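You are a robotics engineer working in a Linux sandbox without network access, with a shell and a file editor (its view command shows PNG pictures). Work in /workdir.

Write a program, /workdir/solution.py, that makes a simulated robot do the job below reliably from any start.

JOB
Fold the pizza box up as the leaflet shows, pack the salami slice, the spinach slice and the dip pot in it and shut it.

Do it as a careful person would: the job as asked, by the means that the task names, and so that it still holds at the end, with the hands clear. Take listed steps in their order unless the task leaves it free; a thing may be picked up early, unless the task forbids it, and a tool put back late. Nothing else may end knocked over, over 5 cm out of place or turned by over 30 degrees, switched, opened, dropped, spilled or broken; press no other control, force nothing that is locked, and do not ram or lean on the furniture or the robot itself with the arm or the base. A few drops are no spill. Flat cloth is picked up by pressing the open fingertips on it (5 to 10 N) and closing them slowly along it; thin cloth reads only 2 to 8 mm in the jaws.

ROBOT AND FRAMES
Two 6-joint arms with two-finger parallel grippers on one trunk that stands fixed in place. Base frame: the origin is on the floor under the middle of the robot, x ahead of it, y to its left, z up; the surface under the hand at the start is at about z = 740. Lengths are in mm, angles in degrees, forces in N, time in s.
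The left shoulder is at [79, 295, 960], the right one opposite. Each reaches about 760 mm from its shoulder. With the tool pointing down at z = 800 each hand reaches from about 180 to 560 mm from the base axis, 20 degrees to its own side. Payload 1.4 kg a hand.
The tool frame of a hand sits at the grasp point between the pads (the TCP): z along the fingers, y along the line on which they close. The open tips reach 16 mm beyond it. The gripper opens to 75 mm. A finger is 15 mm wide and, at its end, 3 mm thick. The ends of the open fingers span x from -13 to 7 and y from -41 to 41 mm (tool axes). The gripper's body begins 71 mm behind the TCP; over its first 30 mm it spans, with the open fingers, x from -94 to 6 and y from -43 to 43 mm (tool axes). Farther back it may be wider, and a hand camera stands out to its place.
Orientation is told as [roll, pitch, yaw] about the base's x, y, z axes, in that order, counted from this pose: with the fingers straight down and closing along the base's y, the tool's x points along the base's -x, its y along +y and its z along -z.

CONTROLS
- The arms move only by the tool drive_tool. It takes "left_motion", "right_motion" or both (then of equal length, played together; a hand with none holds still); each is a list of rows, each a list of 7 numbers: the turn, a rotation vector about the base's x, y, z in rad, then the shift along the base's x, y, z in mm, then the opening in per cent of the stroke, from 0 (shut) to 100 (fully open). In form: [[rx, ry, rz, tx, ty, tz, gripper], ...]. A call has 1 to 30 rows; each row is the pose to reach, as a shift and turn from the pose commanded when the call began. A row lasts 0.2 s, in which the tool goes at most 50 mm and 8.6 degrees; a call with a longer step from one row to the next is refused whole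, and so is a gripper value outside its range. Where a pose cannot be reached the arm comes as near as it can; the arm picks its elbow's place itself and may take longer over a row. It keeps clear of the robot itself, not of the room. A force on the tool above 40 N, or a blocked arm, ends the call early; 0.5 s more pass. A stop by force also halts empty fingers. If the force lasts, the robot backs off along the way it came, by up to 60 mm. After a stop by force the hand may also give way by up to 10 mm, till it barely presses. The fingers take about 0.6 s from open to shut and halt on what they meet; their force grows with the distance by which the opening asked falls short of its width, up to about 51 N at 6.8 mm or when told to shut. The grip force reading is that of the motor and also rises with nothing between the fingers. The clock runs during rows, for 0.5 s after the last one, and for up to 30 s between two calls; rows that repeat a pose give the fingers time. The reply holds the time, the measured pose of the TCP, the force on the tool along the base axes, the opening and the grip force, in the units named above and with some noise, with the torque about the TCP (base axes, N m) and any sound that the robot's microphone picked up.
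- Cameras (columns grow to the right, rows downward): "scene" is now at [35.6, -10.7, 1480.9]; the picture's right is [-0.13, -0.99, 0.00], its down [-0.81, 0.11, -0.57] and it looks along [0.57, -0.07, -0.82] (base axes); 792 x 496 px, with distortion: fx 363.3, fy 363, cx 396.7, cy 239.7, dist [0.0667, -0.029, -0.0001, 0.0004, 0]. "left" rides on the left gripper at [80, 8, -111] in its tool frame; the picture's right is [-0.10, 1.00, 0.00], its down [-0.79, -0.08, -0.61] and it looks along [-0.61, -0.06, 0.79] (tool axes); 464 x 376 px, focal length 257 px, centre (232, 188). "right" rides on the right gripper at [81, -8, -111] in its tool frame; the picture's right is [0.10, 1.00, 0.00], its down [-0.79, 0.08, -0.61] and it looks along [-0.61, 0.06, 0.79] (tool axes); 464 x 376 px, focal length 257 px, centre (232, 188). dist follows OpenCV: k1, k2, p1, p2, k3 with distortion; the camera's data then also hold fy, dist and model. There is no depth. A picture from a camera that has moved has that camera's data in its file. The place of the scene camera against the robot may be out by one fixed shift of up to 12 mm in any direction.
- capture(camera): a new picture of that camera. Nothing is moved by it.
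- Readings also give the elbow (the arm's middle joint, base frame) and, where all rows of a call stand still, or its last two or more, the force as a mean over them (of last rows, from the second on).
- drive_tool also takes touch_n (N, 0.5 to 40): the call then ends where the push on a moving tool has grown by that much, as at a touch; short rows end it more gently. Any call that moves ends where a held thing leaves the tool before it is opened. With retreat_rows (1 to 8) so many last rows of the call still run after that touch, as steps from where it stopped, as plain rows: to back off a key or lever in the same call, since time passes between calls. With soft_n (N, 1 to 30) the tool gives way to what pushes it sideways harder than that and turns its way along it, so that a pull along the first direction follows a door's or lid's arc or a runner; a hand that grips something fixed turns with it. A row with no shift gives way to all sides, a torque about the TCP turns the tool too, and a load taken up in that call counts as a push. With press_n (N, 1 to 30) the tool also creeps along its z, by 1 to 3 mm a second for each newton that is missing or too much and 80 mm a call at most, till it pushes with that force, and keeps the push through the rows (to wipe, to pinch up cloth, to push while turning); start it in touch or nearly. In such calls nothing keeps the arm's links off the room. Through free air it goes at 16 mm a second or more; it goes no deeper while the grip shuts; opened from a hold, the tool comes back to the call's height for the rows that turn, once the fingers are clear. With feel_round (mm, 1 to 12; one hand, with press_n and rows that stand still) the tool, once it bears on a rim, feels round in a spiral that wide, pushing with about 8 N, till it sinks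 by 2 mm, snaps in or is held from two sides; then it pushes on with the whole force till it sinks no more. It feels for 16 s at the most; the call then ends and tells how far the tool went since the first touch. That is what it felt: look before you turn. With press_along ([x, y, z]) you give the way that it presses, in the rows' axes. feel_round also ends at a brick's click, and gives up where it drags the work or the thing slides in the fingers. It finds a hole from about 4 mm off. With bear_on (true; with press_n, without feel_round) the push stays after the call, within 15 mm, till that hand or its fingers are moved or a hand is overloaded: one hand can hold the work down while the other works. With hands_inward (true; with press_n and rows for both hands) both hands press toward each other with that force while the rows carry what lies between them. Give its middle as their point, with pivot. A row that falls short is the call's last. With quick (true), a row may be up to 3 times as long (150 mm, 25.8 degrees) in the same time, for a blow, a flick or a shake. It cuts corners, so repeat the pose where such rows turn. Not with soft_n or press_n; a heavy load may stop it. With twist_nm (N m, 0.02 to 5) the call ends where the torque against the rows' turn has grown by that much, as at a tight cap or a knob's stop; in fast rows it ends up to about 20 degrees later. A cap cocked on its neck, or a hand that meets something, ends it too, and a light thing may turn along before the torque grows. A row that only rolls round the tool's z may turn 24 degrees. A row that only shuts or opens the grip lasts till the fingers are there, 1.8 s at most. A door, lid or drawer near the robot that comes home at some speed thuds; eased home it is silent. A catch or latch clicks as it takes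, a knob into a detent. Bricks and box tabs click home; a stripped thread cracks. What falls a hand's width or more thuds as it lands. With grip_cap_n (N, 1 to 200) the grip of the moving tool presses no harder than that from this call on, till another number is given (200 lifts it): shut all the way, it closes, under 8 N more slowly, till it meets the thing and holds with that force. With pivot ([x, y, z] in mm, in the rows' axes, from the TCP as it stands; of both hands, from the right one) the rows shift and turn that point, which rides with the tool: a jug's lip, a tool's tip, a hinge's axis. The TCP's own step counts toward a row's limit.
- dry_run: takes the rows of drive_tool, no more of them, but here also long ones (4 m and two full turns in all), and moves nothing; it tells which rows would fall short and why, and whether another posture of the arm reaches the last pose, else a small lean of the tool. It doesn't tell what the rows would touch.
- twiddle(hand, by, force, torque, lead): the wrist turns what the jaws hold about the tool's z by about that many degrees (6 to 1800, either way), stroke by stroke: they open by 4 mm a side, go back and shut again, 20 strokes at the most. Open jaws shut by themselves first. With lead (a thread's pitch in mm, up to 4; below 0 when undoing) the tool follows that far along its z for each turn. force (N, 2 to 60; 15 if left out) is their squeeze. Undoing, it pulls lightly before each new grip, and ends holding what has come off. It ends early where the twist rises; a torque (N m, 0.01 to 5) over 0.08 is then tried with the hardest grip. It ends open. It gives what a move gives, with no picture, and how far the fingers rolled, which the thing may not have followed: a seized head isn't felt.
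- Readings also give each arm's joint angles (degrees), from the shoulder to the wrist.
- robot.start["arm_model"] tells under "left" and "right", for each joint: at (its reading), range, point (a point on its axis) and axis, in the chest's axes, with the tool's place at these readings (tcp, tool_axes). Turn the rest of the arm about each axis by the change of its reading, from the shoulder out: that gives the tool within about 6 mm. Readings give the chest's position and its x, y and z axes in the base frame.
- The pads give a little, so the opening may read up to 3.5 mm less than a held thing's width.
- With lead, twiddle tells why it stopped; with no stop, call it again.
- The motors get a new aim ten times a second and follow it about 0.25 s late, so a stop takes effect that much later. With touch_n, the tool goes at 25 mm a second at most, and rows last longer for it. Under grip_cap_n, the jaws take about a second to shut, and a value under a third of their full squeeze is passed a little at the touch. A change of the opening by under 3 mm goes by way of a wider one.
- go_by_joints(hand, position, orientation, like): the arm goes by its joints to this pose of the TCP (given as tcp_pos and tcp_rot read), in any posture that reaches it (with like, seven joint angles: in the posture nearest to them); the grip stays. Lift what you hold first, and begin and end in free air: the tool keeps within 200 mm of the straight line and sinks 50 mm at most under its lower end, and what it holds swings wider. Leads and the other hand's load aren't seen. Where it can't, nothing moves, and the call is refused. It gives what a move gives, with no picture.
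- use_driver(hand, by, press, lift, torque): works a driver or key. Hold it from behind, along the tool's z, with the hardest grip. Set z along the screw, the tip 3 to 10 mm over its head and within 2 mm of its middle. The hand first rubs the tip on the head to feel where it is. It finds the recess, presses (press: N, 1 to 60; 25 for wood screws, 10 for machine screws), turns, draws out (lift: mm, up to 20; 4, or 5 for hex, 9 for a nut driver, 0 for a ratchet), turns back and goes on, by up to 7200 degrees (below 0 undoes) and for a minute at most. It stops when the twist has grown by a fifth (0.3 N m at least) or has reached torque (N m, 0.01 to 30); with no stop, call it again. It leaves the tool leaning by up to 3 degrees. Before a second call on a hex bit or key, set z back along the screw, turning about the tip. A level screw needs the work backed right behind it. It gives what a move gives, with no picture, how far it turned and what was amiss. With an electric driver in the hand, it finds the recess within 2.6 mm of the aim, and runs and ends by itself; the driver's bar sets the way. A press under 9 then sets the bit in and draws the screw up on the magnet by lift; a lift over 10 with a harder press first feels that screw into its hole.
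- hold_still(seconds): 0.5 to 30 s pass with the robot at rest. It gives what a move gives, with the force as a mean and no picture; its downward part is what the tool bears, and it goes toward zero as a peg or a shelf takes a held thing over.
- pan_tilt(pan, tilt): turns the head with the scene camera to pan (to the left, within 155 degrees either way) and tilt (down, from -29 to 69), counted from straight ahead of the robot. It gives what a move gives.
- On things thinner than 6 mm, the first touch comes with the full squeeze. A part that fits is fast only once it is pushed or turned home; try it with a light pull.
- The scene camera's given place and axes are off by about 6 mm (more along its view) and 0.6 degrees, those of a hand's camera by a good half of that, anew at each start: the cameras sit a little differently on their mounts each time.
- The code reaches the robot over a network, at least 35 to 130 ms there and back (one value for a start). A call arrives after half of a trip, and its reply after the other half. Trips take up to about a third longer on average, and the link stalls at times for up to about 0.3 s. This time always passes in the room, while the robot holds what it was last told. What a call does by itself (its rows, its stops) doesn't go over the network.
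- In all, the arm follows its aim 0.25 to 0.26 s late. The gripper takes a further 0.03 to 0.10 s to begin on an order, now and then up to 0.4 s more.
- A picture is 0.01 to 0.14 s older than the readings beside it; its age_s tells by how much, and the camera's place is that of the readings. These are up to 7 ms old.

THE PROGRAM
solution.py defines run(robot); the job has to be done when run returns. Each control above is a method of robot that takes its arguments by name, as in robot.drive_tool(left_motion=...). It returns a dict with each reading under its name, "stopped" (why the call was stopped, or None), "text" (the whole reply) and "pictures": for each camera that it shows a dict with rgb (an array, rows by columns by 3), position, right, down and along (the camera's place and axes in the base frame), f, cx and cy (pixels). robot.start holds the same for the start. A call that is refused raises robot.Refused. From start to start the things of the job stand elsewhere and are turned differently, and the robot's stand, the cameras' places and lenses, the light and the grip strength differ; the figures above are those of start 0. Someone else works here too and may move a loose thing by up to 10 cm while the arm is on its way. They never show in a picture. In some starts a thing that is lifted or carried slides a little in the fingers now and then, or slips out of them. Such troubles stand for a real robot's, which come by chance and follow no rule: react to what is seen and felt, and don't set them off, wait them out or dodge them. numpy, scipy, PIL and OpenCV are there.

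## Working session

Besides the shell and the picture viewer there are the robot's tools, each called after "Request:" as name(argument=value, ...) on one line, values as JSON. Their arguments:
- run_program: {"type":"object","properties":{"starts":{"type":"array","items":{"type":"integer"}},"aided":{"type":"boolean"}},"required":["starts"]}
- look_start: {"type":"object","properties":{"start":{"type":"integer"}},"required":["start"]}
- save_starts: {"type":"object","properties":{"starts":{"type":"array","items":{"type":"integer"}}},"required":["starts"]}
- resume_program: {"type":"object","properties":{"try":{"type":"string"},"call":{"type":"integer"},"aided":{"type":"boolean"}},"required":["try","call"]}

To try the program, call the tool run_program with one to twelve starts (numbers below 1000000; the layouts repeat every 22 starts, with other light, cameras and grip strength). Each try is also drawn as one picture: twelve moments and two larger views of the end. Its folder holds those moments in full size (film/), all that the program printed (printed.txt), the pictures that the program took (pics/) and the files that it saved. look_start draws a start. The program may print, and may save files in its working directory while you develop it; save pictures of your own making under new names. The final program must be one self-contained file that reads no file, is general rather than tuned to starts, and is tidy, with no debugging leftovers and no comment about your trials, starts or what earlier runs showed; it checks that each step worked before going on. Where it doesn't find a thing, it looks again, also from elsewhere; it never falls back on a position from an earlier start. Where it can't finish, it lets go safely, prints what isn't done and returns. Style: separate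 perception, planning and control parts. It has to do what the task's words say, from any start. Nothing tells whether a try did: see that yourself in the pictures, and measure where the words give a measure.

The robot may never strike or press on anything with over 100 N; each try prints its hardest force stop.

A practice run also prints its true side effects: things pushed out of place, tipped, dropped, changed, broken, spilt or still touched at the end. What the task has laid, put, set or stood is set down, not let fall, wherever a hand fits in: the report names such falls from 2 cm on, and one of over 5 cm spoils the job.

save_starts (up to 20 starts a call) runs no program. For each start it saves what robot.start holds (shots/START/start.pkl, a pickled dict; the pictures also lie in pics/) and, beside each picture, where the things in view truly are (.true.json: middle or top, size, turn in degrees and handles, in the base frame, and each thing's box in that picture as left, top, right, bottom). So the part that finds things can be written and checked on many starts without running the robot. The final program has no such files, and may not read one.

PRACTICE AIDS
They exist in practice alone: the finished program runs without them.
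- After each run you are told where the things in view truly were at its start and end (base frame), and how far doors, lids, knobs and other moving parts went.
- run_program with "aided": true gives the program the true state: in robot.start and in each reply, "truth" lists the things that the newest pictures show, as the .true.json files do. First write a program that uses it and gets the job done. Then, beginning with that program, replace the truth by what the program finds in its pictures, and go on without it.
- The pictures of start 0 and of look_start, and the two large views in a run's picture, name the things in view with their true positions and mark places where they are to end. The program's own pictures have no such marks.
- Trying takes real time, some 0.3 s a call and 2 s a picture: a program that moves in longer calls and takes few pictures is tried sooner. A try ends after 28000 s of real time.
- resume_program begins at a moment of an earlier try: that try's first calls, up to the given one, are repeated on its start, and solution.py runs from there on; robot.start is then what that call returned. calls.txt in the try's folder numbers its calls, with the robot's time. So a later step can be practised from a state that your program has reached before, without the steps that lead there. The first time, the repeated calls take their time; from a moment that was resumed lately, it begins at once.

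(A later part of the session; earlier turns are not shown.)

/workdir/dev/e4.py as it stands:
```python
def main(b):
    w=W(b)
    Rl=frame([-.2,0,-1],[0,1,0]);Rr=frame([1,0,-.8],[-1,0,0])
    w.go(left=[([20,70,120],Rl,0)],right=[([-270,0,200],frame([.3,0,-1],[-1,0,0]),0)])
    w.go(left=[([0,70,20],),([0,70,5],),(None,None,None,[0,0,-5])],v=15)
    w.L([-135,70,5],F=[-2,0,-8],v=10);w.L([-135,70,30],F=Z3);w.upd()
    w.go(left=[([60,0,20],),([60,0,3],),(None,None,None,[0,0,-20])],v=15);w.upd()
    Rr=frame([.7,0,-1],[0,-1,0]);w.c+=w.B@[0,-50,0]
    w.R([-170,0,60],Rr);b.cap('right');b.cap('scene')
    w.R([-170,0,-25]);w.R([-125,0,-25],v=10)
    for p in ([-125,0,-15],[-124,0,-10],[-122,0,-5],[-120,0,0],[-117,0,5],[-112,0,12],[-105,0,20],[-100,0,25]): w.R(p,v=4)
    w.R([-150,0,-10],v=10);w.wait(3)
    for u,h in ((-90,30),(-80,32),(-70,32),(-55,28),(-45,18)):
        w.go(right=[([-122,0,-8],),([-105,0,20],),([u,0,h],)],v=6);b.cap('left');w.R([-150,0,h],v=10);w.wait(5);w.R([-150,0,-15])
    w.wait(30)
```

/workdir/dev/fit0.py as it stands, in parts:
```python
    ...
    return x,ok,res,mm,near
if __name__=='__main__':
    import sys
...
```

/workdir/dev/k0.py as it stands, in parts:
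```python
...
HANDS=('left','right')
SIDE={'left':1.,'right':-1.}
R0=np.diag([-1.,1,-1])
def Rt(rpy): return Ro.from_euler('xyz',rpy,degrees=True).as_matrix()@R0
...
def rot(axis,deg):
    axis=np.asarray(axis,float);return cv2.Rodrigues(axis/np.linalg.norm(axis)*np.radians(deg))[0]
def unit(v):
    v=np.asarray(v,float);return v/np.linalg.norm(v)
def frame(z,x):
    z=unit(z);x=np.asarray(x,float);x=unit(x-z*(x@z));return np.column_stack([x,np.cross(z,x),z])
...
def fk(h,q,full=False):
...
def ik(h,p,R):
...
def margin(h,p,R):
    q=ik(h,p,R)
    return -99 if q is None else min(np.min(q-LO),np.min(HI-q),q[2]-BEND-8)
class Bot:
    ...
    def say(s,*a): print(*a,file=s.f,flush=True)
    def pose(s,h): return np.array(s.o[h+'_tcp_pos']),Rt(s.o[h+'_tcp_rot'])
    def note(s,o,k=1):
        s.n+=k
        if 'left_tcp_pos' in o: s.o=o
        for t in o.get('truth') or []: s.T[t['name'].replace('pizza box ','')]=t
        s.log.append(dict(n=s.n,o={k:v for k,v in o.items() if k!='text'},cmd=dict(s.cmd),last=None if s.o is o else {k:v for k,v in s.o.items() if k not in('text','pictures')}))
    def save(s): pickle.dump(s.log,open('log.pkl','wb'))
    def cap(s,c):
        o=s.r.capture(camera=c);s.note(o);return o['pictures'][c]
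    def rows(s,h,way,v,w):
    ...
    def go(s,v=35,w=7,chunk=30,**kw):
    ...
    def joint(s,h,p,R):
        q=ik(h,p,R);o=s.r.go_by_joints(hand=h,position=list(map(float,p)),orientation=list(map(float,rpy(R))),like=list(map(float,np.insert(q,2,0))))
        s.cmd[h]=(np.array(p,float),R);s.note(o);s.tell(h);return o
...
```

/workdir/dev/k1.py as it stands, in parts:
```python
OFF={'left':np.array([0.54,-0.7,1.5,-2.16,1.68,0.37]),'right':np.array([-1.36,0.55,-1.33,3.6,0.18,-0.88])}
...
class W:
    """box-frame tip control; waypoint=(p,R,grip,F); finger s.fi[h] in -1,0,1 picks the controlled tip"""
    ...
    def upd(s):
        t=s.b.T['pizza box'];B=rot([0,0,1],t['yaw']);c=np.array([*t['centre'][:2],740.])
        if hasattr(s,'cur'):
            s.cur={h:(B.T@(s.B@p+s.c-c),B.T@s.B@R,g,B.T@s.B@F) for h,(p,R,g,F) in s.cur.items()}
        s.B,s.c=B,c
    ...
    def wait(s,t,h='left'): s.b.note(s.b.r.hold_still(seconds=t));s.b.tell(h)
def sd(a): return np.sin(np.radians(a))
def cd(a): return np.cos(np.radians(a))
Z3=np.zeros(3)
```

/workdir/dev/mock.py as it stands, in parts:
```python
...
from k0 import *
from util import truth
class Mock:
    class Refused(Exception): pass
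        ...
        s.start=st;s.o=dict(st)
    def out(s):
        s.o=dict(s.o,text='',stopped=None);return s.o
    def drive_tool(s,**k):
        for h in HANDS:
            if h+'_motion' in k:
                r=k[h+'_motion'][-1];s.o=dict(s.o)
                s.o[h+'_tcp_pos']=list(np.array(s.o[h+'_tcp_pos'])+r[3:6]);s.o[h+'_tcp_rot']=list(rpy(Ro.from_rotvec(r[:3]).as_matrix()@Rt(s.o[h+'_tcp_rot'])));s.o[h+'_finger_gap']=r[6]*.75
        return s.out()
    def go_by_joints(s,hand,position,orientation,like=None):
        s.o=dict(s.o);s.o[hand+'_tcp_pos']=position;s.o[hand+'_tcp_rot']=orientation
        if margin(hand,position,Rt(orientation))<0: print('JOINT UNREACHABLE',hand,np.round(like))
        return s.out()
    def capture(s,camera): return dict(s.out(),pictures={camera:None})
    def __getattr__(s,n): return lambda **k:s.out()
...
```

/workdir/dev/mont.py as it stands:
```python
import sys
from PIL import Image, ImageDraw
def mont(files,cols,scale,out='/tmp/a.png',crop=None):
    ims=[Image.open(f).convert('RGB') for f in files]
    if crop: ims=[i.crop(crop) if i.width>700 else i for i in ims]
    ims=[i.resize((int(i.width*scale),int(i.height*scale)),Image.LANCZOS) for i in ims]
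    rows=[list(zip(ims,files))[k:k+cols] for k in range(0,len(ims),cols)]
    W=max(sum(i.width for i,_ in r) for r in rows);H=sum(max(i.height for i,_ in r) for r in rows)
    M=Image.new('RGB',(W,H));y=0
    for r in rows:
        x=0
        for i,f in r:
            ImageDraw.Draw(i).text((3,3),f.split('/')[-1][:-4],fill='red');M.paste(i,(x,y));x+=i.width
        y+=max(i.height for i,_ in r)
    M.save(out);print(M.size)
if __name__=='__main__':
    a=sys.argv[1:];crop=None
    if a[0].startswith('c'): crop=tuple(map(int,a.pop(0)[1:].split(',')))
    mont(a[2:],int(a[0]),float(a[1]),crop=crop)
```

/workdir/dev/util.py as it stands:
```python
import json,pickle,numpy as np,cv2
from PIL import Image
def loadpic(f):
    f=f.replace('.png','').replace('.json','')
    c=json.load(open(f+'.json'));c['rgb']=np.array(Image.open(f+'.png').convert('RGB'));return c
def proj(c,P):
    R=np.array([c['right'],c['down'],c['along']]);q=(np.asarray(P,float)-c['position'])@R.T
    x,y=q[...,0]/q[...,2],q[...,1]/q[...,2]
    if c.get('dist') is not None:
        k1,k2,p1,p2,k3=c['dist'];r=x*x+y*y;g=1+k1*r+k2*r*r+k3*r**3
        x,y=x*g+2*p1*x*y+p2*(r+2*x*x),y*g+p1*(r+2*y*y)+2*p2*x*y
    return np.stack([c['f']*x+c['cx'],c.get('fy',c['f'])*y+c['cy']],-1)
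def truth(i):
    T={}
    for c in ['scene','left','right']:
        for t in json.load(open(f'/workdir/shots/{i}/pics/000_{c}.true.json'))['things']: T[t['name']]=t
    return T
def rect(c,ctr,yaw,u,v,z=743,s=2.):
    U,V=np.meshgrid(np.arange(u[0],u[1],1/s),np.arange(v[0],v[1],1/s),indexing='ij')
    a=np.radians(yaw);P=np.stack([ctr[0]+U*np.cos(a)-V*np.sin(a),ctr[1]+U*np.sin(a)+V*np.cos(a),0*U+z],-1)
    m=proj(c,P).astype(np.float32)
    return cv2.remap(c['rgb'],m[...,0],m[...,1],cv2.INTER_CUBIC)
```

```bash
cd /workdir/dev; cat > e5.py <<'E'
import re
def main(b):
    rng=np.random.default_rng(0);out=[]
    b.go(left=[([300,450,1000],Rt([0,-20,20]),100)],right=[([400,-200,1000],Rt([0,-20,0]),0)])
    def dry(h,ways):
        p0,r0=b.cmd[h]
        return b.r.dry_run(**{h+'_motion':[[*map(float,Ro.from_matrix(R@r0.T).as_rotvec()),*map(float,p-p0),b.g[h]] for p,R in ways]})['text']
    k=0
    while k<130:
        y=rng.uniform(-120,150);z=rng.uniform(745,900)
        R=rot([0,0,1],55)@rot([0,1,0],rng.uniform(-65,30))@rot([1,0,0],rng.uniform(-50,50))@rot([0,0,1],rng.uniform(-100,100))@R0
        a=np.array([430,y,z]);c=np.array([100,y,z])
        if min(margin('right',p,r) for p,r,g in b.rows('right',[(a,R),(c,R)],35,7))<2: continue
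        out.append(('body',a,c,R,dry('right',[(a,R),(c,R)])));k+=1
    b.go(right=[([350,-350,1000],Rt([0,-20,0]),0)])
    b.go(left=[([400,50,900],Rt([0,0,-30]),0)])
    k=0
    while k<130:
        R=rot([0,0,1],45)@rot([0,1,0],rng.uniform(-65,30))@rot([1,0,0],rng.uniform(-50,50))@rot([0,0,1],rng.uniform(-100,100))@R0
        c=np.array([400,50,900])+rng.uniform(-60,60,3);a=c+rot([0,0,1],rng.uniform(-25,50))@[0,-330,0]
        if min(margin('right',p,r) for p,r,g in b.rows('right',[(a,R),(c,R)],35,7))<2: continue
        out.append(('hand',a,c,R,dry('right',[(a,R),(c,R)])));k+=1
    pickle.dump(out,open('dry.pkl','wb'))
    Rr=frame([0.35,1,-.35],[0,0,-1]);look=Rr@unit([-.33,0,.94]);t=np.array([400,190,1000.])
    b.go(left=[(t+[-44,0,-70],Rt([0,0,0]),0)])
    b.joint('right',t-look*330-Rr@[80,0,-111],Rr)
    for g,angs in((0,range(-125,96,20)),(100,range(95,-126,-20))):
        for a in angs:
            R=Rt([0,0,a]);b.go(left=[(t+R@[44,0,70],R,g)]*2);b.cap('right')
    b.cap('left');b.go(left=[(None,None,0)]);b.cap('left')
    for a in (-110,-65,-20,70):
        R=Rt([0,0,a]);b.go(left=[(t,R,40),(t-look*140+[0,0,5],R,40)]);b.cap('right');b.go(left=[(t,R,40)])
E
cat k0.py k1.py e5.py > ../solution.py; python3 mock.py 2
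```

```text
UNREACHABLE left -0.5091559466349054 [array([ 45.,  30.,  62.,  89.,  90., -65.])] @ 57 l 59 l F [0.0, -0.0, -0.0] g 30.0 | [393.0, 113.0, 7
UNREACHABLE left -4.836575681094317 [array([ 33.,  30.,  62.,  88.,  90., -32.]), array([ 38.,  33.,  57.,  90.,  90., -27.])] @ 60 l UNREACHABLE left -2.1610663745098577 [array([ 38.,
UNREACHABLE left -2.1610663745098577 [array([ 38.,  33.,  57.,  90.,  90., -27.]), array([ 33.,  30.,  62.,  88.,  90., -32.])] @ 62 l UNREACHABLE left -5.210002800886485 [array([ 20., 
UNREACHABLE left -5.210002800886485 [array([ 20.,  30.,  62.,  88.,  90., -19.]), array([ 20.,  30.,  61.,  88.,  90., -13.])] @ 63 l UNREACHABLE left -2.9620008094944694 [array([33., 
UNREACHABLE left -2.9620008094944694 [array([33., 34., 55., 91., 90., 13.]), array([28., 32., 58., 90., 90.,  8.])] @ 65 l UNREACHABLE left -0.4311158221344016 [array([17., 
UNREACHABLE left -0.4311158221344016 [array([17., 31., 61., 88., 90.,  4.]), array([17., 30., 61., 88., 90., 10.])] @ 66 l 68 l F [0.0, -0.0, -0.0] g 30.0 | [393.0, 113.0, 7
mock done
```

```bash
cd /workdir/dev; sed -i 's/t=np.array(\[400,190,1000.\])/t=np.array([380,190,965.])/' e5.py; cat k0.py k1.py e5.py > ../solution.py; python3 mock.py 2
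```

```text
mock done
```

Request:
run_program(starts=[2], aided=true)

```text
start 2: the program ran to its end; ended at 99 s after 328 calls; force stops 1, the hardest at 40 N; side effects: none; picture: runs/010_start2/film.png
truly, at the start (base frame, mm): pizza box middle [393.0, 113.0, 741.0], turned 47.0 degrees; salami slice middle [577.0, -106.0, 760.0], turned -117.0 degrees; pizza box inside top [391.0, 114.0, 743.0], turned 47.0 degrees; spinach slice middle [655.0, -151.0, 760.0], turned -123.0 degrees; dip pot middle [734.0, -191.0, 762.0], turned -110.0 degrees; pizza box left front ear middle [402.0, -56.0, 741.0], turned to -0.0 degrees (shut 90.0, open 0.0); pizza box left back ear middle [225.0, 111.0, 741.0], turned to 0.0 degrees (shut 90.0, open 0.0); pizza box left side middle [313.0, 28.0, 741.0], turned to 0.0 degrees (shut 90.0, open 0.0); pizza box back wall middle [304.0, 196.0, 741.0], turned to -0.0 degrees (shut 90.0, open 0.0); pizza box left lid wing middle [144.0, 200.0, 741.0], turned to 0.0 degrees (shut 90.0, open 0.0); pizza box inner wall middle [521.0, -8.0, 741.0], turned to 0.0 degrees (shut 90.0, open 0.0); pizza box wall top middle [501.0, 10.0, 741.0], turned to -0.0 degrees (shut 90.0, open 0.0); pizza box front wall middle [481.0, 30.0, 741.0], turned to -0.0 degrees (shut 90.0, open 0.0); pizza box lid middle [220.0, 275.0, 741.0], turned to 0.0 degrees (shut 90.0, open 0.0); pizza box right back ear middle [384.0, 280.0, 741.0], turned to 0.0 degrees (shut 90.0, open 0.0); pizza box right side middle [472.0, 197.0, 741.0], turned to 0.0 degrees (shut 90.0, open 0.0)
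truly, at the end (base frame, mm): pizza box middle [393.0, 113.0, 741.0], turned 47.0 degrees; salami slice middle [577.0, -106.0, 760.0], turned -117.0 degrees; pizza box inside top [391.0, 114.0, 743.0], turned 47.0 degrees; spinach slice middle [655.0, -151.0, 760.0], turned -123.0 degrees; dip pot middle [734.0, -191.0, 762.0], turned -110.0 degrees; pizza box back wall middle [304.0, 196.0, 741.0], turned to -0.0 degrees (shut 90.0, open 0.0); pizza box left side middle [313.0, 28.0, 741.0], turned to 0.0 degrees (shut 90.0, open 0.0); pizza box right back ear middle [384.0, 280.0, 741.0], turned to 0.0 degrees (shut 90.0, open 0.0); pizza box right side middle [472.0, 197.0, 741.0], turned to 0.0 degrees (shut 90.0, open 0.0); pizza box left front ear middle [402.0, -56.0, 741.0], turned to -0.0 degrees (shut 90.0, open 0.0); pizza box left back ear middle [225.0, 111.0, 741.0], turned to 0.0 degrees (shut 90.0, open 0.0); pizza box lid middle [220.0, 275.0, 741.0], turned to 0.0 degrees (shut 90.0, open 0.0); pizza box front wall middle [481.0, 30.0, 741.0], turned to -0.0 degrees (shut 90.0, open 0.0); pizza box right lid wing middle [290.0, 355.0, 741.0], turned to 0.0 degrees (shut 90.0, open 0.0); pizza box wall top middle [501.0, 10.0, 741.0], turned to -0.0 degrees (shut 90.0, open 0.0); pizza box right front ear middle [561.0, 113.0, 741.0], turned to -0.0 degrees (shut 90.0, open 0.0)
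truly, parts that move: pizza box left front ear turns from 90 (shut) to 0 (open) degrees: -0 at the start, -0 to -0 on the way, -0 at the end; pizza box left back ear turns from 90 (shut) to 0 (open) degrees: 0 at the start, 0 to 0 on the way, 0 at the end; pizza box left side turns from 90 (shut) to 0 (open) degrees: 0 at the start, 0 to 0 on the way, 0 at the end; pizza box back wall turns from 90 (shut) to 0 (open) degrees: -0 at the start, -0 to -0 on the way, -0 at the end; pizza box left lid wing turns from 90 (shut) to 0 (open) degrees: 0 at the start, 0 to 0 on the way, 0 at the end; pizza box inner wall turns from 90 (shut) to 0 (open) degrees: 0 at the start, 0 to 0 on the way, 0 at the end; pizza box wall top turns from 90 (shut) to 0 (open) degrees: -0 at the start, -0 to -0 on the way, -0 at the end; pizza box front wall turns from 90 (shut) to 0 (open) degrees: -0 at the start, -0 to -0 on the way, -0 at the end
```

```bash
cd /workdir; dev/lg | tail -3; R=$(ls -d runs/* | tail -1); python3 dev/mont.py 4 .8 $(ls $R/pics/*.png | grep -v 000_ | grep -v scene | sed -n '1p;5p;9p;14p;27,30p'); python3 -c "
import pickle
d=pickle.load(open('$R/dry.pkl','rb'))
for e in d[:3]+d[-4:]: print(e[0],e[-1])"
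```

```text
66 l F [1,12,1] g 29.6 |  stops so far: 1,the hardest at 40 N
68 l F [0,0,-1] g 29.6 |  stops so far: 1,the hardest at 40 N

(1484, 600)
body right hand would fall short: row 2 (row 2: the arm would meet the robot's body; short by 277.0 mm and 0.0 degrees; no clear posture reaches the last pose from here)
body every row is in reach
body right hand would fall short: row 2 (row 2: the arm would meet the robot's body; short by 90.0 mm and 0.0 degrees; no clear posture reaches the last pose from here)
hand right hand would fall short: row 2 (row 2: the arm would meet the other arm; short by 37.0 mm and 0.0 degrees; no clear posture reaches the last pose from here; it does with the tool turned by [13.0, -8.0, -1.0] degrees about the base axes)
hand every row is in reach
hand right hand would fall short: row 2 (row 2: the arm would meet the other arm; short by 135.0 mm and 0.0 degrees; no clear posture reaches the last pose from here)
hand right hand would fall short: row 2 (row 2: the arm would meet the other arm; short by 214.0 mm and 0.0 degrees; no clear posture reaches the last pose from here; it does with the tool turned by [-9.0, -29.0, 2.0] degrees about the base axes)
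```

View /tmp/a.png

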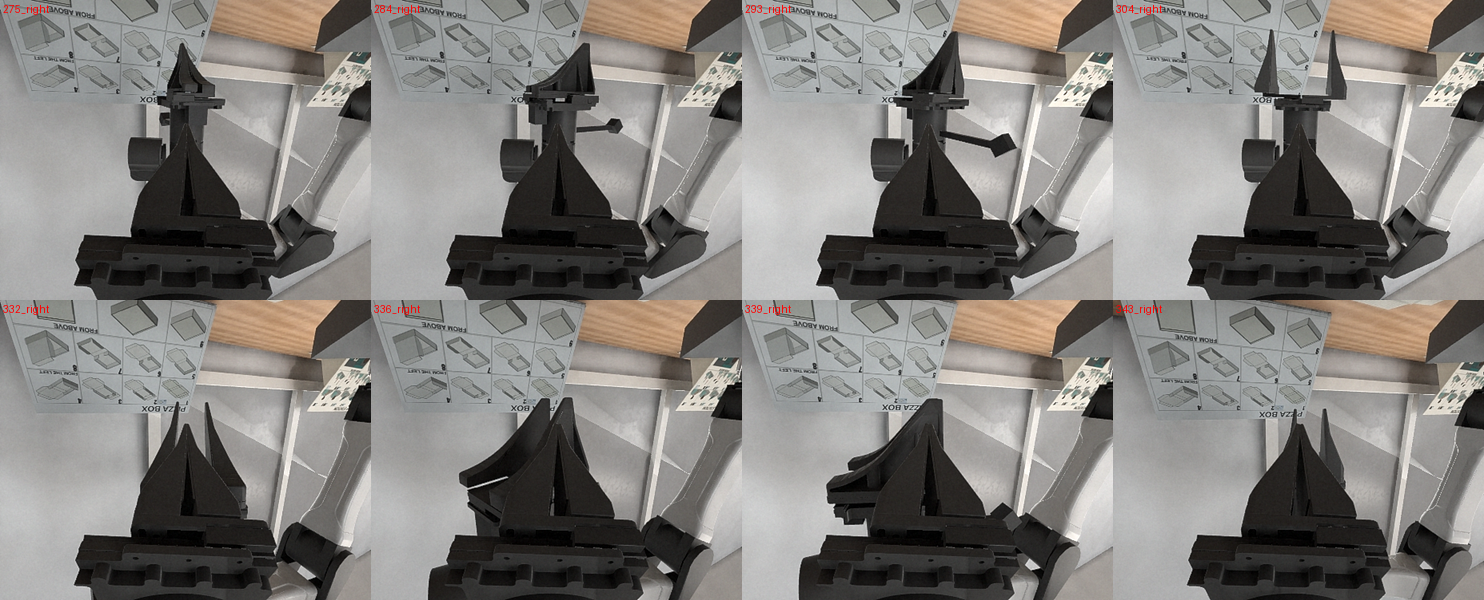

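```bash
cd /workdir/dev; python3 - <<'E'
from util import *
exec(open('k0.py').read());exec(open('k1.py').read())
L=pickle.load(open('../runs/010_start2/log.pkl','rb'));V=[]
for e in L[1:]:
    c=e['o'].get('pictures',{}).get('right')
    if c is None: continue
    o=e['last'] or e['o'];P={h:(np.array(o[h+'_tcp_pos']),Rt(o[h+'_tcp_rot'])) for h in HANDS};T={h:fk(h,ik(h,*P[h])+OFF[h]) for h in HANDS}
    D=T['right'][1]@P['right'][1].T;c=dict(c);c['position']=T['right'][0]+D@(c['position']-P['right'][0])+T['right'][1]@[5.1,.3,1.2]
    for k in('right','down','along'): c[k]=D@c[k]
    p,R=T['left'];d=unit(R.T@(c['position']-p));V.append((c,p,R,d,o['left_finger_gap']))
ims=[]
for ax,g,sg in ((1,0,0),(0,75,1),(0,0,1)):
    c,p,R,d,_=max([v for v in V if abs(v[4]-g)<3],key=lambda v:abs(v[3][ax]) if sg==0 else v[3][ax]);print(d)
    s=2.5;A,Z=np.meshgrid(np.arange(-130,110,1/s) if ax==1 else np.arange(-90,90,1/s),np.arange(-200,30,1/s))
    X=np.stack([A,0*A,Z],-1) if ax==1 else np.stack([0*A,A,Z],-1)
    m=proj(c,X@R.T+p).astype(np.float32)-.5;im=cv2.remap(c['rgb'],m[...,0],m[...,1],cv2.INTER_CUBIC);im=(255*(im/255.)**.6).astype(np.uint8)
    for a in range(-120,110,20): x=int((a-A[0,0])*s);im[::4,x:x+1]=(255,0,0) if x>0 else im[::4,x:x+1];cv2.putText(im,str(a),(x,10),0,.35,(0,0,255))
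    for z in range(-180,30,20): y=int((z+200)*s);im[y,::4]=(255,0,0);cv2.putText(im,str(z),(0,y),0,.35,(0,0,255))
    ims.append(im)
Image.fromarray(np.hstack(ims)).save('/tmp/a.png')
E
```

```text
[ 0.07206061 -0.97570184 -0.20691347]
[ 0.97289698  0.04066722 -0.2276349 ]
[ 0.97113     0.03534716 -0.23591756]
```

View /tmp/a.png

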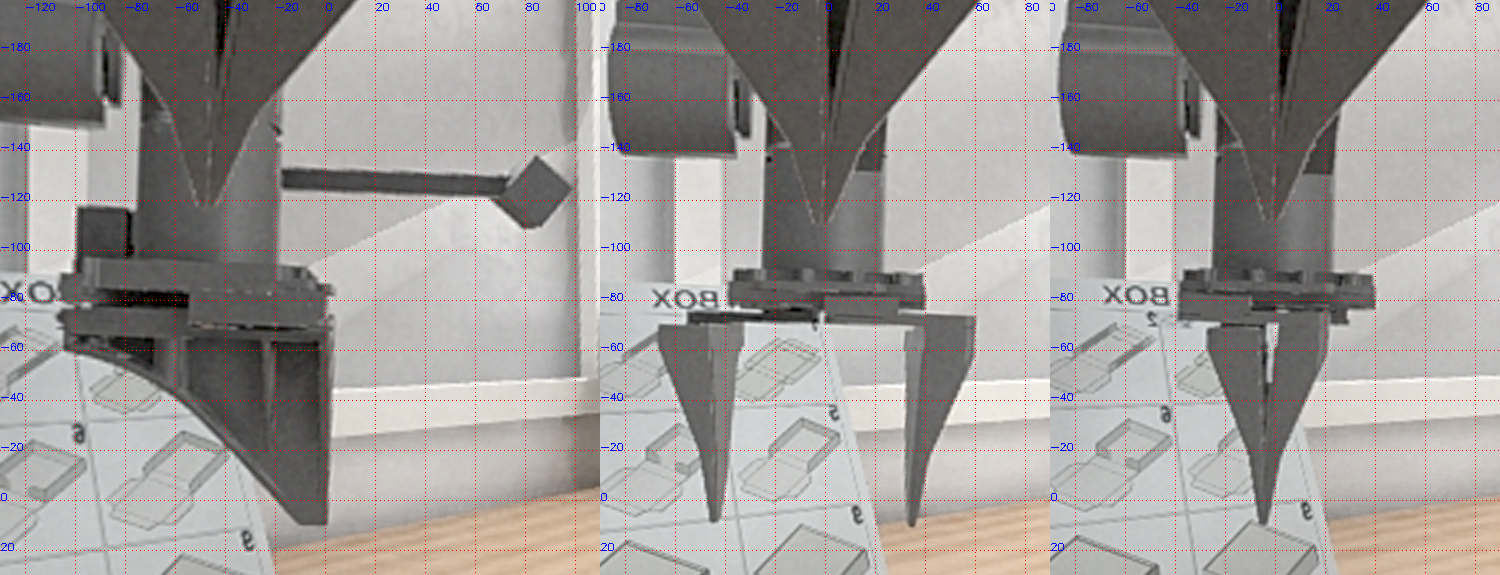

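```bash
cd /workdir/dev; cat > col0.py <<'E'
from k0 import *
import re
from scipy.spatial import cKDTree
def cyl(a,b,r,n=12):
    a,b=np.array(a,float),np.array(b,float);F=frame(b-a,[.3,.5,.7]);t=np.linspace(0,2*np.pi,n,endpoint=False)
    ring=np.c_[np.cos(t),np.sin(t)]@F[:,:2].T
    return np.vstack([a+(b-a)*s+ring*r for s in np.linspace(0,1,int(np.linalg.norm(b-a)/12)+2)]+[a+ring*r/2,b+ring*r/2,a,b])
def boxp(x,y,z,d=10):
    return np.array(np.meshgrid(*[np.linspace(a,b,int((b-a)/d)+2) for a,b in(x,y,z)])).reshape(3,-1).T
def parts(h,p,R,g=0):
    q=ik(h,p,R);_,_,P,A=fk(h,q,True);F=[]
    for z in np.linspace(16,-68,13):
        x0=np.interp(-z,[-16,-6,14,34,46,54],[-6,-14,-30,-51,-72,-94]);t=np.interp(-z,[-16,10,30,52],[2.5,7,14,22])
        for x in np.linspace(x0,6,int((6-x0)/10)+2): F+=[[x,s*(g/2+k*t),z] for s in(-1,1) for k in(0,1)]
    T={'finger':np.array(F),'plate':boxp((-94,6),(-40,40),(-88,-71)),'motor':cyl([-44,0,-88],[-44,0,-195],29),'cam':boxp((76,100),(8*SIDE[h]-11,8*SIDE[h]+11),(-130,-105)),'stalk':cyl([-15,0,-122],[78,8*SIDE[h],-120],4,4)}
    T={k:v@R.T+p for k,v in T.items()};a5=A[4]*SIDE[h]
    T['m5']=cyl(P[4]+a5*35,P[4]+a5*95,30);T['m4']=cyl(P[3]-A[3]*38,P[3]+A[3]*38,32);T['fore']=cyl(P[2],P[3],35)
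    return T
if __name__=='__main__':
    D=pickle.load(open('../runs/010_start2/dry.pkl','rb'));Lf=parts('left',np.array([400,50,900.]),Rt([0,0,-30]));K={k:cKDTree(v) for k,v in Lf.items()}
    from collections import defaultdict
    res=defaultdict(list)
    for kind,a,c,R,t in D:
        m=re.search(r'row 2: the arm would meet the (\S+ \S+); short by (\S+) mm',t)
        if 'row 1' in t: continue
        if m: p=c+unit(a-c)*float(m.group(2));ps=[p]
        elif 'every' in t: ps=np.linspace(a,c,12)
        else: continue
        best=(1e9,)
        for p in ps:
            T=parts('right',p,R)
            if kind=='body': d={k:np.linalg.norm(np.maximum(0,np.maximum([-65,-405,833]-v,v-[160,405,893])),axis=1).min() for k,v in T.items()}
            else: d={tuple(sorted((k,j))):K[j].query(v)[0].min() for k,v in T.items() for j in K}
            k=min(d,key=d.get);best=min(best,(d[k],k,T[k][T[k][:,0].argmin()].round().astype(int).tolist()[::2] if kind=='body' else 0))
        res[kind,bool(m),best[1] if m else ''].append((int(best[0]),*best[2]) if kind=='body' and m and best[1]=='cam' else int(best[0]))
    for k,v in sorted(res.items(),key=str): print(k,str(sorted(v)).replace(' ',''))
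E
python3 col0.py
```

```text
('body', False, '') [0,0,0,0,0,0,0,0,0,0,0,0,0,0,0]
('body', True, 'cam') [(0,75,888),(0,118,880),(0,119,880),(0,130,874),(0,157,835),(0,157,872),(0,159,835),(0,160,834),(0,160,842),(0,160,852),(1,116,903),(2,162,855),(2,162,855),(3,164,855),(4,162,828),(7,161,823),(11,161,819),(13,164,806),(14,162,808),(17,160,799),(17,165,800),(31,158,788),(34,156,785)]
('body', True, 'finger') [0,0,0,0,0,0,0,0,0,0,0,0,0,0,0,0,0,0,0,0,0,0,0,0,0,0,0,0,0,0,0,2,4,4,6,10]
('body', True, 'm4') [0,0,0]
('body', True, 'motor') [0,0,0,0,0,0,0,0,0,0,2,3,7]
('body', True, 'plate') [0,0,0,0,0,0,0,0,0,0,0,0,0,0,0,0,0,0,0,0,0,0,0,0,0,0,0,0,1,1,1,2,2,3,4,4,4,4,5,8]
('hand', False, '') [0,0,0,1,1,1,1,1,1,1,1,1,1,2,2,3,3,3,3,4,4,6,6,8,9,9,10,10,12,19,24,28,30,30,33,33,33,39,40,43]
('hand', True, ('cam', 'm5')) [5,6,9,10,13,20]
('hand', True, ('finger', 'finger')) [0,0,0,1,1,1,1,2,3,6,9,9,14,19,29,38]
('hand', True, ('finger', 'plate')) [1,1,2,4]
('hand', True, ('m5', 'm5')) [1,2,3,3,3,3,4,4,4,5,5,5,5,6,6,6,6,7,7,7,10,10,11,14,27,36]
('hand', True, ('m5', 'motor')) [3,5,6,7,8,9,20,31,43,50,57]
('hand', True, ('m5', 'plate')) [2,3,7]
('hand', True, ('m5', 'stalk')) [5]
('hand', True, ('motor', 'motor')) [45]
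('hand', True, ('plate', 'plate')) [1,1,1,1,2,2,2,2,2,3,3,4,4,5,6,7,14,55]
```

```bash
cd /workdir/dev; python3 - <<'E'
s=open('mock.py').read()
s=s.replace("from util import truth","from util import truth\nfrom col0 import parts,cKDTree")
s=s.replace("""    def out(s):
""","""    n=0
    def out(s):
        s.n+=1
        try:
            T={h:parts(h,np.array(s.o[h+'_tcp_pos']),Rt(s.o[h+'_tcp_rot']),s.o[h+'_finger_gap']) for h in HANDS}
            for h in HANDS:
                for k,v in T[h].items():
                    d=np.linalg.norm(np.maximum(0,np.maximum([-65,-405,798]-v,v-[160,405,893])),axis=1).min()
                    if d<12: print(s.n,'BEAM',h,k,int(d))
            d=cKDTree(np.vstack(list(T['left'].values()))).query(np.vstack(list(T['right'].values())))[0].min()
            if d<10: print(s.n,'HANDS',int(d))
        except TypeError: print(s.n,'no ik')
""")
open('mock.py','w').write(s)
s=open('e4.py').read()
s=s.replace("Rr=frame([.7,0,-1],[0,-1,0]);w.c+=w.B@[0,-50,0]","Rr=frame([.65,.45,-1],[0,-1,0]);w.c+=w.B@[0,-65,0]").replace("[-270,0,200]","[-220,-100,200]").replace("[60,0,20],),([60,0,3]","[70,30,20],),([70,30,3]")
open('e4.py','w').write(s)
E
cat k0.py k1.py e4.py > ../solution.py; python3 - <<'E'
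import sys;sys.path.insert(0,'/workdir/dev')
from col0 import *
B=rot([0,0,1],48);R=B@frame([.65,.45,-1],[0,-1,0])
for u,h in((-170,60),(-170,-25),(-45,18)):
    p=B@[u,-65,h]+[324,42,740]-16*R[:,2];print(margin('right',p,R),{k:int(v[:,0].min()) for k,v in parts('right',p,R).items()})
E
```

```text
9.381416171879081 {'finger': 162, 'plate': 150, 'motor': 176, 'cam': 307, 'stalk': 233, 'm5': 218, 'm4': 134, 'fore': 14}
7.899841145309722 {'finger': 162, 'plate': 150, 'motor': 176, 'cam': 307, 'stalk': 233, 'm5': 218, 'm4': 134, 'fore': 145}
17.65057318529537 {'finger': 245, 'plate': 234, 'motor': 260, 'cam': 391, 'stalk': 317, 'm5': 294, 'm4': 214, 'fore': 132}
```

```bash
cd /workdir/dev; sed -i 's/\[-170,0,60\]/[-152,0,60]/; s/\[-170,0,-25\]/[-152,0,-25]/; s/frame(\[.65,.45,-1\],\[0,-1,0\])/frame([.55,.45,-1],[-.4,-1,0])/' e4.py; cat k0.py k1.py e4.py > ../solution.py; python3 mock.py 2;  python3 mont.py 2 .8 $(ls ../runs/008*/pics/*.png | grep -v 000_ | head -2)
```

```text
mock done
(1004, 396)
```

View /tmp/a.png

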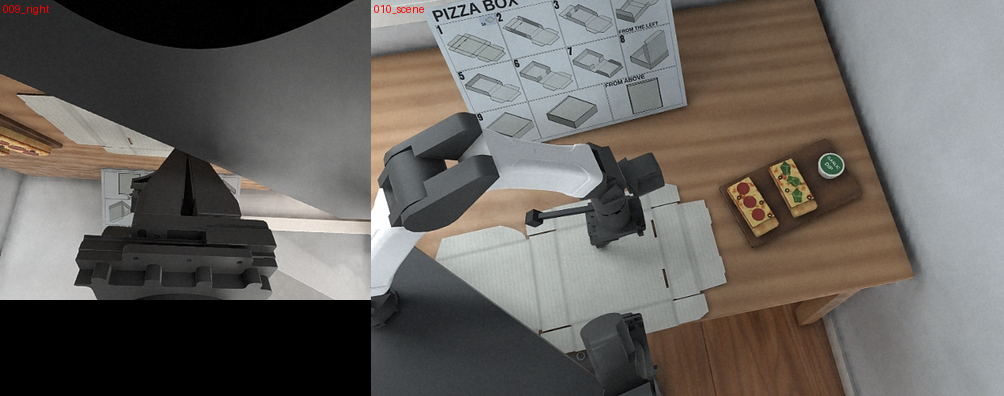

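```bash
cd /workdir/dev; sed -i 's/\[-125,0,-25\]/[-129,0,-25]/; s/\[-125,0,-15\]/[-127,0,-15]/' e4.py; cat k0.py k1.py e4.py > ../solution.py
```

```text
(no output)
```

Request:
run_program(starts=[2], aided=true)

```text
start 2: the program ran to its end; ended at 129 s after 46 calls; force stops 1, the hardest at 40 N; side effects: pizza box is still touched; picture: runs/011_start2/film.png
truly, at the start (base frame, mm): pizza box middle [393.0, 113.0, 741.0], turned 47.0 degrees; salami slice middle [577.0, -106.0, 760.0], turned -117.0 degrees; pizza box inside top [391.0, 114.0, 743.0], turned 47.0 degrees; spinach slice middle [655.0, -151.0, 760.0], turned -123.0 degrees; dip pot middle [734.0, -191.0, 762.0], turned -110.0 degrees; pizza box left front ear middle [402.0, -56.0, 741.0], turned to -0.0 degrees (shut 90.0, open 0.0); pizza box left back ear middle [225.0, 111.0, 741.0], turned to 0.0 degrees (shut 90.0, open 0.0); pizza box left side middle [313.0, 28.0, 741.0], turned to 0.0 degrees (shut 90.0, open 0.0); pizza box back wall middle [304.0, 196.0, 741.0], turned to -0.0 degrees (shut 90.0, open 0.0); pizza box left lid wing middle [144.0, 200.0, 741.0], turned to 0.0 degrees (shut 90.0, open 0.0); pizza box inner wall middle [521.0, -8.0, 741.0], turned to 0.0 degrees (shut 90.0, open 0.0); pizza box wall top middle [501.0, 10.0, 741.0], turned to -0.0 degrees (shut 90.0, open 0.0); pizza box front wall middle [481.0, 30.0, 741.0], turned to -0.0 degrees (shut 90.0, open 0.0); pizza box lid middle [220.0, 275.0, 741.0], turned to 0.0 degrees (shut 90.0, open 0.0); pizza box right back ear middle [384.0, 280.0, 741.0], turned to 0.0 degrees (shut 90.0, open 0.0); pizza box right side middle [472.0, 197.0, 741.0], turned to 0.0 degrees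 (shut 90.0, open 0.0)
truly, at the end (base frame, mm): pizza box middle [339.0, 62.0, 742.0], turned 50.0 degrees; salami slice middle [577.0, -106.0, 760.0], turned -117.0 degrees; pizza box inside top [337.0, 63.0, 743.0], turned 50.0 degrees; spinach slice middle [655.0, -151.0, 760.0], turned -123.0 degrees; dip pot middle [734.0, -191.0, 762.0], turned -110.0 degrees; pizza box right side middle [413.0, 151.0, 742.0], turned to 1.2 degrees (shut 90.0, open 0.0); pizza box left front ear middle [359.0, -106.0, 742.0], turned to 0.3 degrees (shut 90.0, open 0.0); pizza box left side middle [264.0, -28.0, 742.0], turned to -0.0 degrees (shut 90.0, open 0.0); pizza box back wall middle [245.0, 139.0, 742.0], turned to 0.0 degrees (shut 90.0, open 0.0); pizza box right back ear middle [320.0, 228.0, 742.0], turned to 0.3 degrees (shut 90.0, open 0.0); pizza box front wall middle [432.0, -16.0, 742.0], turned to -0.0 degrees (shut 90.0, open 0.0); pizza box right front ear middle [507.0, 73.0, 742.0], turned to -0.0 degrees (shut 90.0, open 0.0); pizza box wall top middle [453.0, -34.0, 742.0], turned to -0.0 degrees (shut 90.0, open 0.0); pizza box left back ear middle [172.0, 50.0, 742.0], turned to 0.0 degrees (shut 90.0, open 0.0); pizza box inner wall middle [474.0, -51.0, 742.0], turned to 0.0 degrees (shut 90.0, open 0.0); pizza box lid middle [156.0, 213.0, 742.0], turned to -0.0 degrees (shut 90.0, open 0.0)
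truly, parts that move: pizza box left front ear turns from 90 (shut) to 0 (open) degrees: -0 at the start, -0 to 0.4 on the way, 0.3 at the end; pizza box left back ear turns from 90 (shut) to 0 (open) degrees: 0 at the start, 0 to 0.1 on the way, 0 at the end; pizza box left side turns from 90 (shut) to 0 (open) degrees: 0 at the start, -0.2 to 8.1 on the way, -0 at the end; pizza box back wall turns from 90 (shut) to 0 (open) degrees: -0 at the start, -0 to 1 on the way, 0 at the end; pizza box left lid wing turns from 90 (shut) to 0 (open) degrees: 0 at the start, 0 to 0 on the way, 0 at the end; pizza box inner wall turns from 90 (shut) to 0 (open) degrees: 0 at the start, 0 to 0 on the way, 0 at the end; pizza box wall top turns from 90 (shut) to 0 (open) degrees: -0 at the start, -0 to -0 on the way, -0 at the end; pizza box front wall turns from 90 (shut) to 0 (open) degrees: -0 at the start, -0 to 0.2 on the way, -0 at the end
```

```bash
cd /workdir; dev/lg | tail -n +6; R=$(ls -d runs/* | tail -1); python3 dev/mont.py 3 .8 $(ls $R/pics/*.png | grep -v 000_ | grep -v scene)
```

```text
5 l F [-2,1,18] g 0 | [330,47,741] 48 0  cmd [70,30,3] tip [71.5,29.6,0.9]
6 r F [-1,1,2] g 0 |  cmd [-152,0,60] tip [-151.1,-0.4,59.6]
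9 r F [0,-1,2] g 0 |  cmd [-152,0,-25] tip [-148.9,0.4,-25.2]
10 r F [-2,-4,2] g 0 |  cmd [-129,0,-25] tip [-140.8,2.2,-28.2]
11 r F [0,-1,-2] g 0 | ls=3 cmd [-127,0,-15] tip [-141.1,1.9,-23.2]
12 r F [0,-2,-2] g 0 | ls=3 cmd [-124,0,-10] tip [-141.5,2.3,-19.2]
13 r F [0,-2,-3] g 0 | ls=4 cmd [-122,0,-5] tip [-141.6,2.1,-14.8]
14 r F [0,-3,-2] g 0 | ls=4 cmd [-120,0,0] tip [-141.7,2.1,-11.6]
15 r F [-1,-3,-3] g 0 | ls=5 cmd [-117,0,5] tip [-141.9,2.2,-7.2]
16 r F [-1,-2,-3] g 0 | [330,47,742] 48 0 ls=6 cmd [-112,0,12] tip [-141.7,2,-3.2]
17 r F [-1,-3,-3] g 0 | [330,48,743] 48 1 ls=7 rs=1 cmd [-105,0,20] tip [-141.8,2,1]
18 r F [-1,-4,-3] g 0 | [330,48,744] 48 1 ls=7 rs=2 cmd [-100,0,25] tip [-142,1.9,3.3]
19 r F [0,0,1] g 0 | [330,48,741] 48 0 ls=1 rs=2 cmd [-150,0,-10] tip [-150.1,-0.2,-10.9]
20 l F [-1,1,18] g 0 | ls=1 rs=2
21 r F [-4,-6,-2] g 0 | [330,48,746] 48 3 ls=8 bw=1 rs=3 cmd [-90,0,30] tip [-141.7,-0.7,5.6]
23 r F [1,1,-2] g 0 | [331,48,741] 48 0 rs=1 stops so far: 1,the hardest at 40 N stopped in row 5 (left hand): the force on the tool passed its limit at 40 N (the readings are from after the stop); the commanded pose is now the measured one
STOP stopped in row 5 (left hand): the force on the tool passed its limit at 40 N (the readings are from after the stop); the commanded pose is now the measured one cmd [-150,0,30] tip [-141.4,1,15.7]
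24 l F [0,0,0] g 0 | rs=1 stops so far: 1,the hardest at 40 N
25 r F [0,0,1] g 0 | [331,48,742] 48 0 rs=1 stops so far: 1,the hardest at 40 N cmd [-150,0,-15] tip [-149.1,-2.8,-12.6]
26 r F [-1,-1,1] g 0 | [339,62,742] 50 0 rs=1 stops so far: 1,the hardest at 40 N cmd [-80,0,32] tip [-79.4,-1.6,32.7]
28 r F [2,2,-2] g 0 | rs=1 stops so far: 1,the hardest at 40 N cmd [-150,0,32] tip [-149.8,-1.1,31.4]
29 l F [0,0,0] g 0 | rs=1 stops so far: 1,the hardest at 40 N
30 r F [-1,0,1] g 0 | rs=1 stops so far: 1,the hardest at 40 N cmd [-150,0,-15] tip [-150.2,-1,-11.8]
31 r F [-2,-1,1] g 0 | rs=1 stops so far: 1,the hardest at 40 N cmd [-70,0,32] tip [-69.5,-1.1,31.7]
33 r F [1,2,-1] g 0 | rs=1 stops so far: 1,the hardest at 40 N cmd [-150,0,32] tip [-152.5,-0.4,30.5]
34 l F [0,0,1] g 0 | rs=1 stops so far: 1,the hardest at 40 N
35 r F [0,0,3] g 0 | rs=1 stops so far: 1,the hardest at 40 N cmd [-150,0,-15] tip [-148.3,-1.6,-12.3]
36 r F [-2,-1,1] g 0 | rs=1 stops so far: 1,the hardest at 40 N cmd [-55,0,28] tip [-54.1,-1.3,29.5]
38 r F [2,1,-1] g 0 | rs=1 stops so far: 1,the hardest at 40 N cmd [-150,0,28] tip [-149.9,0,27.8]
39 l F [0,0,1] g 0 | rs=1 stops so far: 1,the hardest at 40 N
40 r F [-2,0,3] g 0 | rs=1 stops so far: 1,the hardest at 40 N cmd [-150,0,-15] tip [-148.3,-0.6,-13.9]
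41 r F [-1,-1,0] g 0 | rs=1 stops so far: 1,the hardest at 40 N cmd [-45,0,18] tip [-44.9,-1,20]
43 r F [1,1,-2] g 0 | rs=1 stops so far: 1,the hardest at 40 N cmd [-150,0,18] tip [-150.2,-0.5,17]
44 l F [0,0,1] g 0 | rs=1 stops so far: 1,the hardest at 40 N
45 r F [-2,0,3] g 0 | rs=1 stops so far: 1,the hardest at 40 N cmd [-150,0,-15] tip [-147.8,-0.4,-11.9]
46 l F [1,0,1] g 0 | rs=1 stops so far: 1,the hardest at 40 N

(1113, 600)
```

```bash
cd /workdir/dev; cat > e6.py <<'E'
def main(b):
    w=W(b)
    Rl=frame([-.45,-.2,-1],[0,1,0]);Rr=frame([.55,.45,-1],[-.4,-1,0]);V=-65
    w.go(left=[([-50,50,30],Rl),([-50,50,3],),(None,None,None,[0,0,-14])],v=15);w.upd()
    w.R([-152,V,60],Rr);w.R([-152,V,-22]);w.R([-134,V,-22],v=10)
    def arc(a,f): return ([-91.5-44*cd(a)+8,V,47*sd(a)-22],None,None,[f*sd(a)+2*cd(a),0,f*cd(a)])
    for a,f in ((2,1),(5,2),(8,3),(11,3),(15,3),(20,3),(25,3),(30,3),(40,3),(50,3),(60,3)): w.go(right=[arc(a,f)],v=4)
    w.R([-150,V,15],F=Z3,v=10);w.wait(3)
    for u,h in ((-90,25),(-75,25),(-60,25),(-45,22),(-30,14)):
        a=max(0,b.T['left side']['now']);w.go(right=[([-150,V,arc(a,0)[0][2]],)]+[arc(x,2) for x in np.arange(a,61,10)]+[([u,V,h],None,None,[3,0,0])],v=6);b.cap('left');w.R([-150,V,h],F=Z3,v=10);w.wait(5)
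    w.wait(30)
E
cat k0.py k1.py e6.py > ../solution.py; python3 mock.py 11 4
```

```text
mock done
```

Request:
resume_program(try="011_start2", call=4, aided=true)

```text
start 2: the program ran to its end; ended at 150 s after 42 calls; force stops 0; side effects: pizza box is still touched; picture: runs/012_start2/film.png
truly, at the start (base frame, mm): pizza box middle [393.0, 113.0, 741.0], turned 47.0 degrees; salami slice middle [577.0, -106.0, 760.0], turned -117.0 degrees; pizza box inside top [391.0, 114.0, 743.0], turned 47.0 degrees; spinach slice middle [655.0, -151.0, 760.0], turned -123.0 degrees; dip pot middle [734.0, -191.0, 762.0], turned -110.0 degrees; pizza box left front ear middle [402.0, -56.0, 741.0], turned to -0.0 degrees (shut 90.0, open 0.0); pizza box left back ear middle [225.0, 111.0, 741.0], turned to 0.0 degrees (shut 90.0, open 0.0); pizza box left side middle [313.0, 28.0, 741.0], turned to 0.0 degrees (shut 90.0, open 0.0); pizza box back wall middle [304.0, 196.0, 741.0], turned to -0.0 degrees (shut 90.0, open 0.0); pizza box left lid wing middle [144.0, 200.0, 741.0], turned to 0.0 degrees (shut 90.0, open 0.0); pizza box inner wall middle [521.0, -8.0, 741.0], turned to 0.0 degrees (shut 90.0, open 0.0); pizza box wall top middle [501.0, 10.0, 741.0], turned to -0.0 degrees (shut 90.0, open 0.0); pizza box front wall middle [481.0, 30.0, 741.0], turned to -0.0 degrees (shut 90.0, open 0.0); pizza box lid middle [220.0, 275.0, 741.0], turned to 0.0 degrees (shut 90.0, open 0.0); pizza box right back ear middle [384.0, 280.0, 741.0], turned to 0.0 degrees (shut 90.0, open 0.0); pizza box right side middle [472.0, 197.0, 741.0], turned to 0.0 degrees (shut 90.0, open 0.0)
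truly, at the end (base frame, mm): pizza box middle [330.0, 65.0, 741.0], turned 56.0 degrees; salami slice middle [577.0, -106.0, 760.0], turned -117.0 degrees; pizza box inside top [329.0, 66.0, 743.0], turned 56.0 degrees; spinach slice middle [655.0, -151.0, 760.0], turned -123.0 degrees; dip pot middle [734.0, -191.0, 762.0], turned -110.0 degrees; pizza box left side middle [264.0, -31.0, 742.0], turned to 0.1 degrees (shut 90.0, open 0.0); pizza box back wall middle [230.0, 133.0, 741.0], turned to 0.1 degrees (shut 90.0, open 0.0); pizza box left front ear middle [365.0, -100.0, 742.0], turned to 0.0 degrees (shut 90.0, open 0.0); pizza box left back ear middle [165.0, 38.0, 742.0], turned to 0.1 degrees (shut 90.0, open 0.0); pizza box right side middle [396.0, 161.0, 742.0], turned to 0.3 degrees (shut 90.0, open 0.0); pizza box front wall middle [430.0, -4.0, 742.0], turned to 0.1 degrees (shut 90.0, open 0.0); pizza box right back ear middle [296.0, 229.0, 742.0], turned to 0.1 degrees (shut 90.0, open 0.0); pizza box lid middle [134.0, 199.0, 742.0], turned to -0.1 degrees (shut 90.0, open 0.0); pizza box wall top middle [453.0, -20.0, 742.0], turned to -0.0 degrees (shut 90.0, open 0.0); pizza box inner wall middle [476.0, -35.0, 742.0], turned to -0.0 degrees (shut 90.0, open 0.0); pizza box right front ear middle [497.0, 91.0, 742.0], turned to -0.0 degrees (shut 90.0, open 0.0)
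truly, parts that move: pizza box left front ear turns from 90 (shut) to 0 (open) degrees: -0 at the start, -0 to -0 on the way, 0 at the end; pizza box left back ear turns from 90 (shut) to 0 (open) degrees: 0 at the start, 0 to 0.1 on the way, 0.1 at the end; pizza box left side turns from 90 (shut) to 0 (open) degrees: 0 at the start, -0.1 to 14.2 on the way, 0.1 at the end; pizza box back wall turns from 90 (shut) to 0 (open) degrees: -0 at the start, -0 to 0.2 on the way, 0.1 at the end; pizza box left lid wing turns from 90 (shut) to 0 (open) degrees: 0 at the start, 0 to 0 on the way, 0 at the end; pizza box inner wall turns from 90 (shut) to 0 (open) degrees: 0 at the start, 0 to 0 on the way, -0 at the end; pizza box wall top turns from 90 (shut) to 0 (open) degrees: -0 at the start, -0 to -0 on the way, -0 at the end; pizza box front wall turns from 90 (shut) to 0 (open) degrees: -0 at the start, -0 to 0.2 on the way, 0.1 at the end
```

```bash
cd /workdir; dev/lg; R=$(ls -d runs/* | tail -1); python3 dev/mont.py 3 .8 $(ls $R/pics/*.png | grep -v 000_ | grep -v scene)
```

```text
1 l F [0,-1,12] g 0 | [330,47,741] 48 0  cmd [-50,50,3] tip [-51.1,49.3,3.3]
2 r F [-1,2,-1] g 0 |  cmd [-152,-65,60] tip [-150.9,-64.3,60.5]
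3 r F [0,0,3] g 0 |  cmd [-152,-65,-22] tip [-148.9,-63.9,-21.3]
4 r F [-1,-2,2] g 0 | [330,48,741] 48 0  cmd [-134,-65,-22] tip [-140.6,-62.7,-23.2]
5 r F [-1,-6,4] g 0 |  cmd [-127,-65,-20] tip [-139.9,-63.4,-23.2]
6 r F [-2,-4,-2] g 0 |  cmd [-127,-65,-18] tip [-139.5,-64,-22.2]
7 r F [-4,-3,-5] g 0 | [330,49,741] 49 0 ls=4 cmd [-127,-65,-15] tip [-137.2,-65,-19]
8 r F [-2,-3,-3] g 0 | [330,50,741] 49 0 ls=5 cmd [-127,-65,-13] tip [-136.2,-65.4,-17.3]
9 r F [-1,-4,-4] g 0 | [330,51,741] 49 0 ls=9 cmd [-126,-65,-10] tip [-135.6,-65.2,-13.8]
10 r F [1,-2,-4] g 0 | [330,52,741] 50 0 ls=12 cmd [-125,-65,-6] tip [-133.6,-66.5,-11.2]
11 r F [2,-2,-8] g 0 | ls=14 cmd [-123,-65,-2] tip [-132.5,-66.4,-7.6]
12 r F [-2,-4,-6] g 0 | [330,53,741] 50 0 ls=14 cmd [-122,-65,1] tip [-132,-66.6,-5.1]
13 r F [-3,-4,-5] g 0 | [330,55,741] 51 0 ls=14 cmd [-117,-65,8] tip [-129.6,-67.1,0.3]
14 r F [-3,-5,-5] g 0 | [331,59,741] 53 0 ls=13 cmd [-112,-65,14] tip [-125,-68.1,5.3]
15 r F [-7,-7,-3] g 0 | ls=14 cmd [-106,-65,19] tip [-124.4,-68.5,6.5]
16 r F [-1,-1,0] g 0 | [331,60,741] 53 0  cmd [-150,-65,15] tip [-150.7,-63.4,15.1]
17 l F [2,0,13] g 0 | 
18 r F [-5,-8,0] g 0 | [330,65,741] 55 0 ls=10 cmd [-90,-65,25] tip [-118.6,-67,9.9]
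20 r F [3,1,-3] g 0 | [330,65,741] 56 0  cmd [-150,-65,25] tip [-149.3,-65.2,24.4]
21 l F [2,1,14] g 0 | 
22 r F [-3,-3,2] g 0 | 
23 r F [-1,-1,2] g 0 |  cmd [-75,-65,25] tip [-50.3,-67.4,41.2]
25 r F [2,1,-1] g 0 |  cmd [-150,-65,25] tip [-150.7,-64.4,25.2]
26 l F [1,2,14] g 0 | 
27 r F [0,0,-1] g 0 | 
28 r F [-1,1,0] g 0 |  cmd [-60,-65,25] tip [-35.6,-67.8,41.6]
30 r F [1,0,-2] g 0 |  cmd [-150,-65,25] tip [-148.7,-64.2,27.2]
31 l F [1,1,14] g 0 | 
32 r F [-1,-3,3] g 0 | 
33 r F [-1,-1,1] g 0 |  cmd [-45,-65,22] tip [-20.3,-67.2,39.8]
35 r F [0,1,2] g 0 |  cmd [-150,-65,22] tip [-149.4,-63.5,21.4]
36 l F [1,2,14] g 0 | 
37 r F [-1,0,2] g 0 | 
38 r F [-5,-9,3] g 0 |  cmd [-30,-65,14] tip [-14.9,-68.7,30.9]
40 r F [0,1,0] g 0 |  cmd [-150,-65,14] tip [-150.3,-63.9,12.6]
41 l F [1,2,15] g 0 | 
42 l F [2,1,15] g 0 | 

(1113, 600)
```

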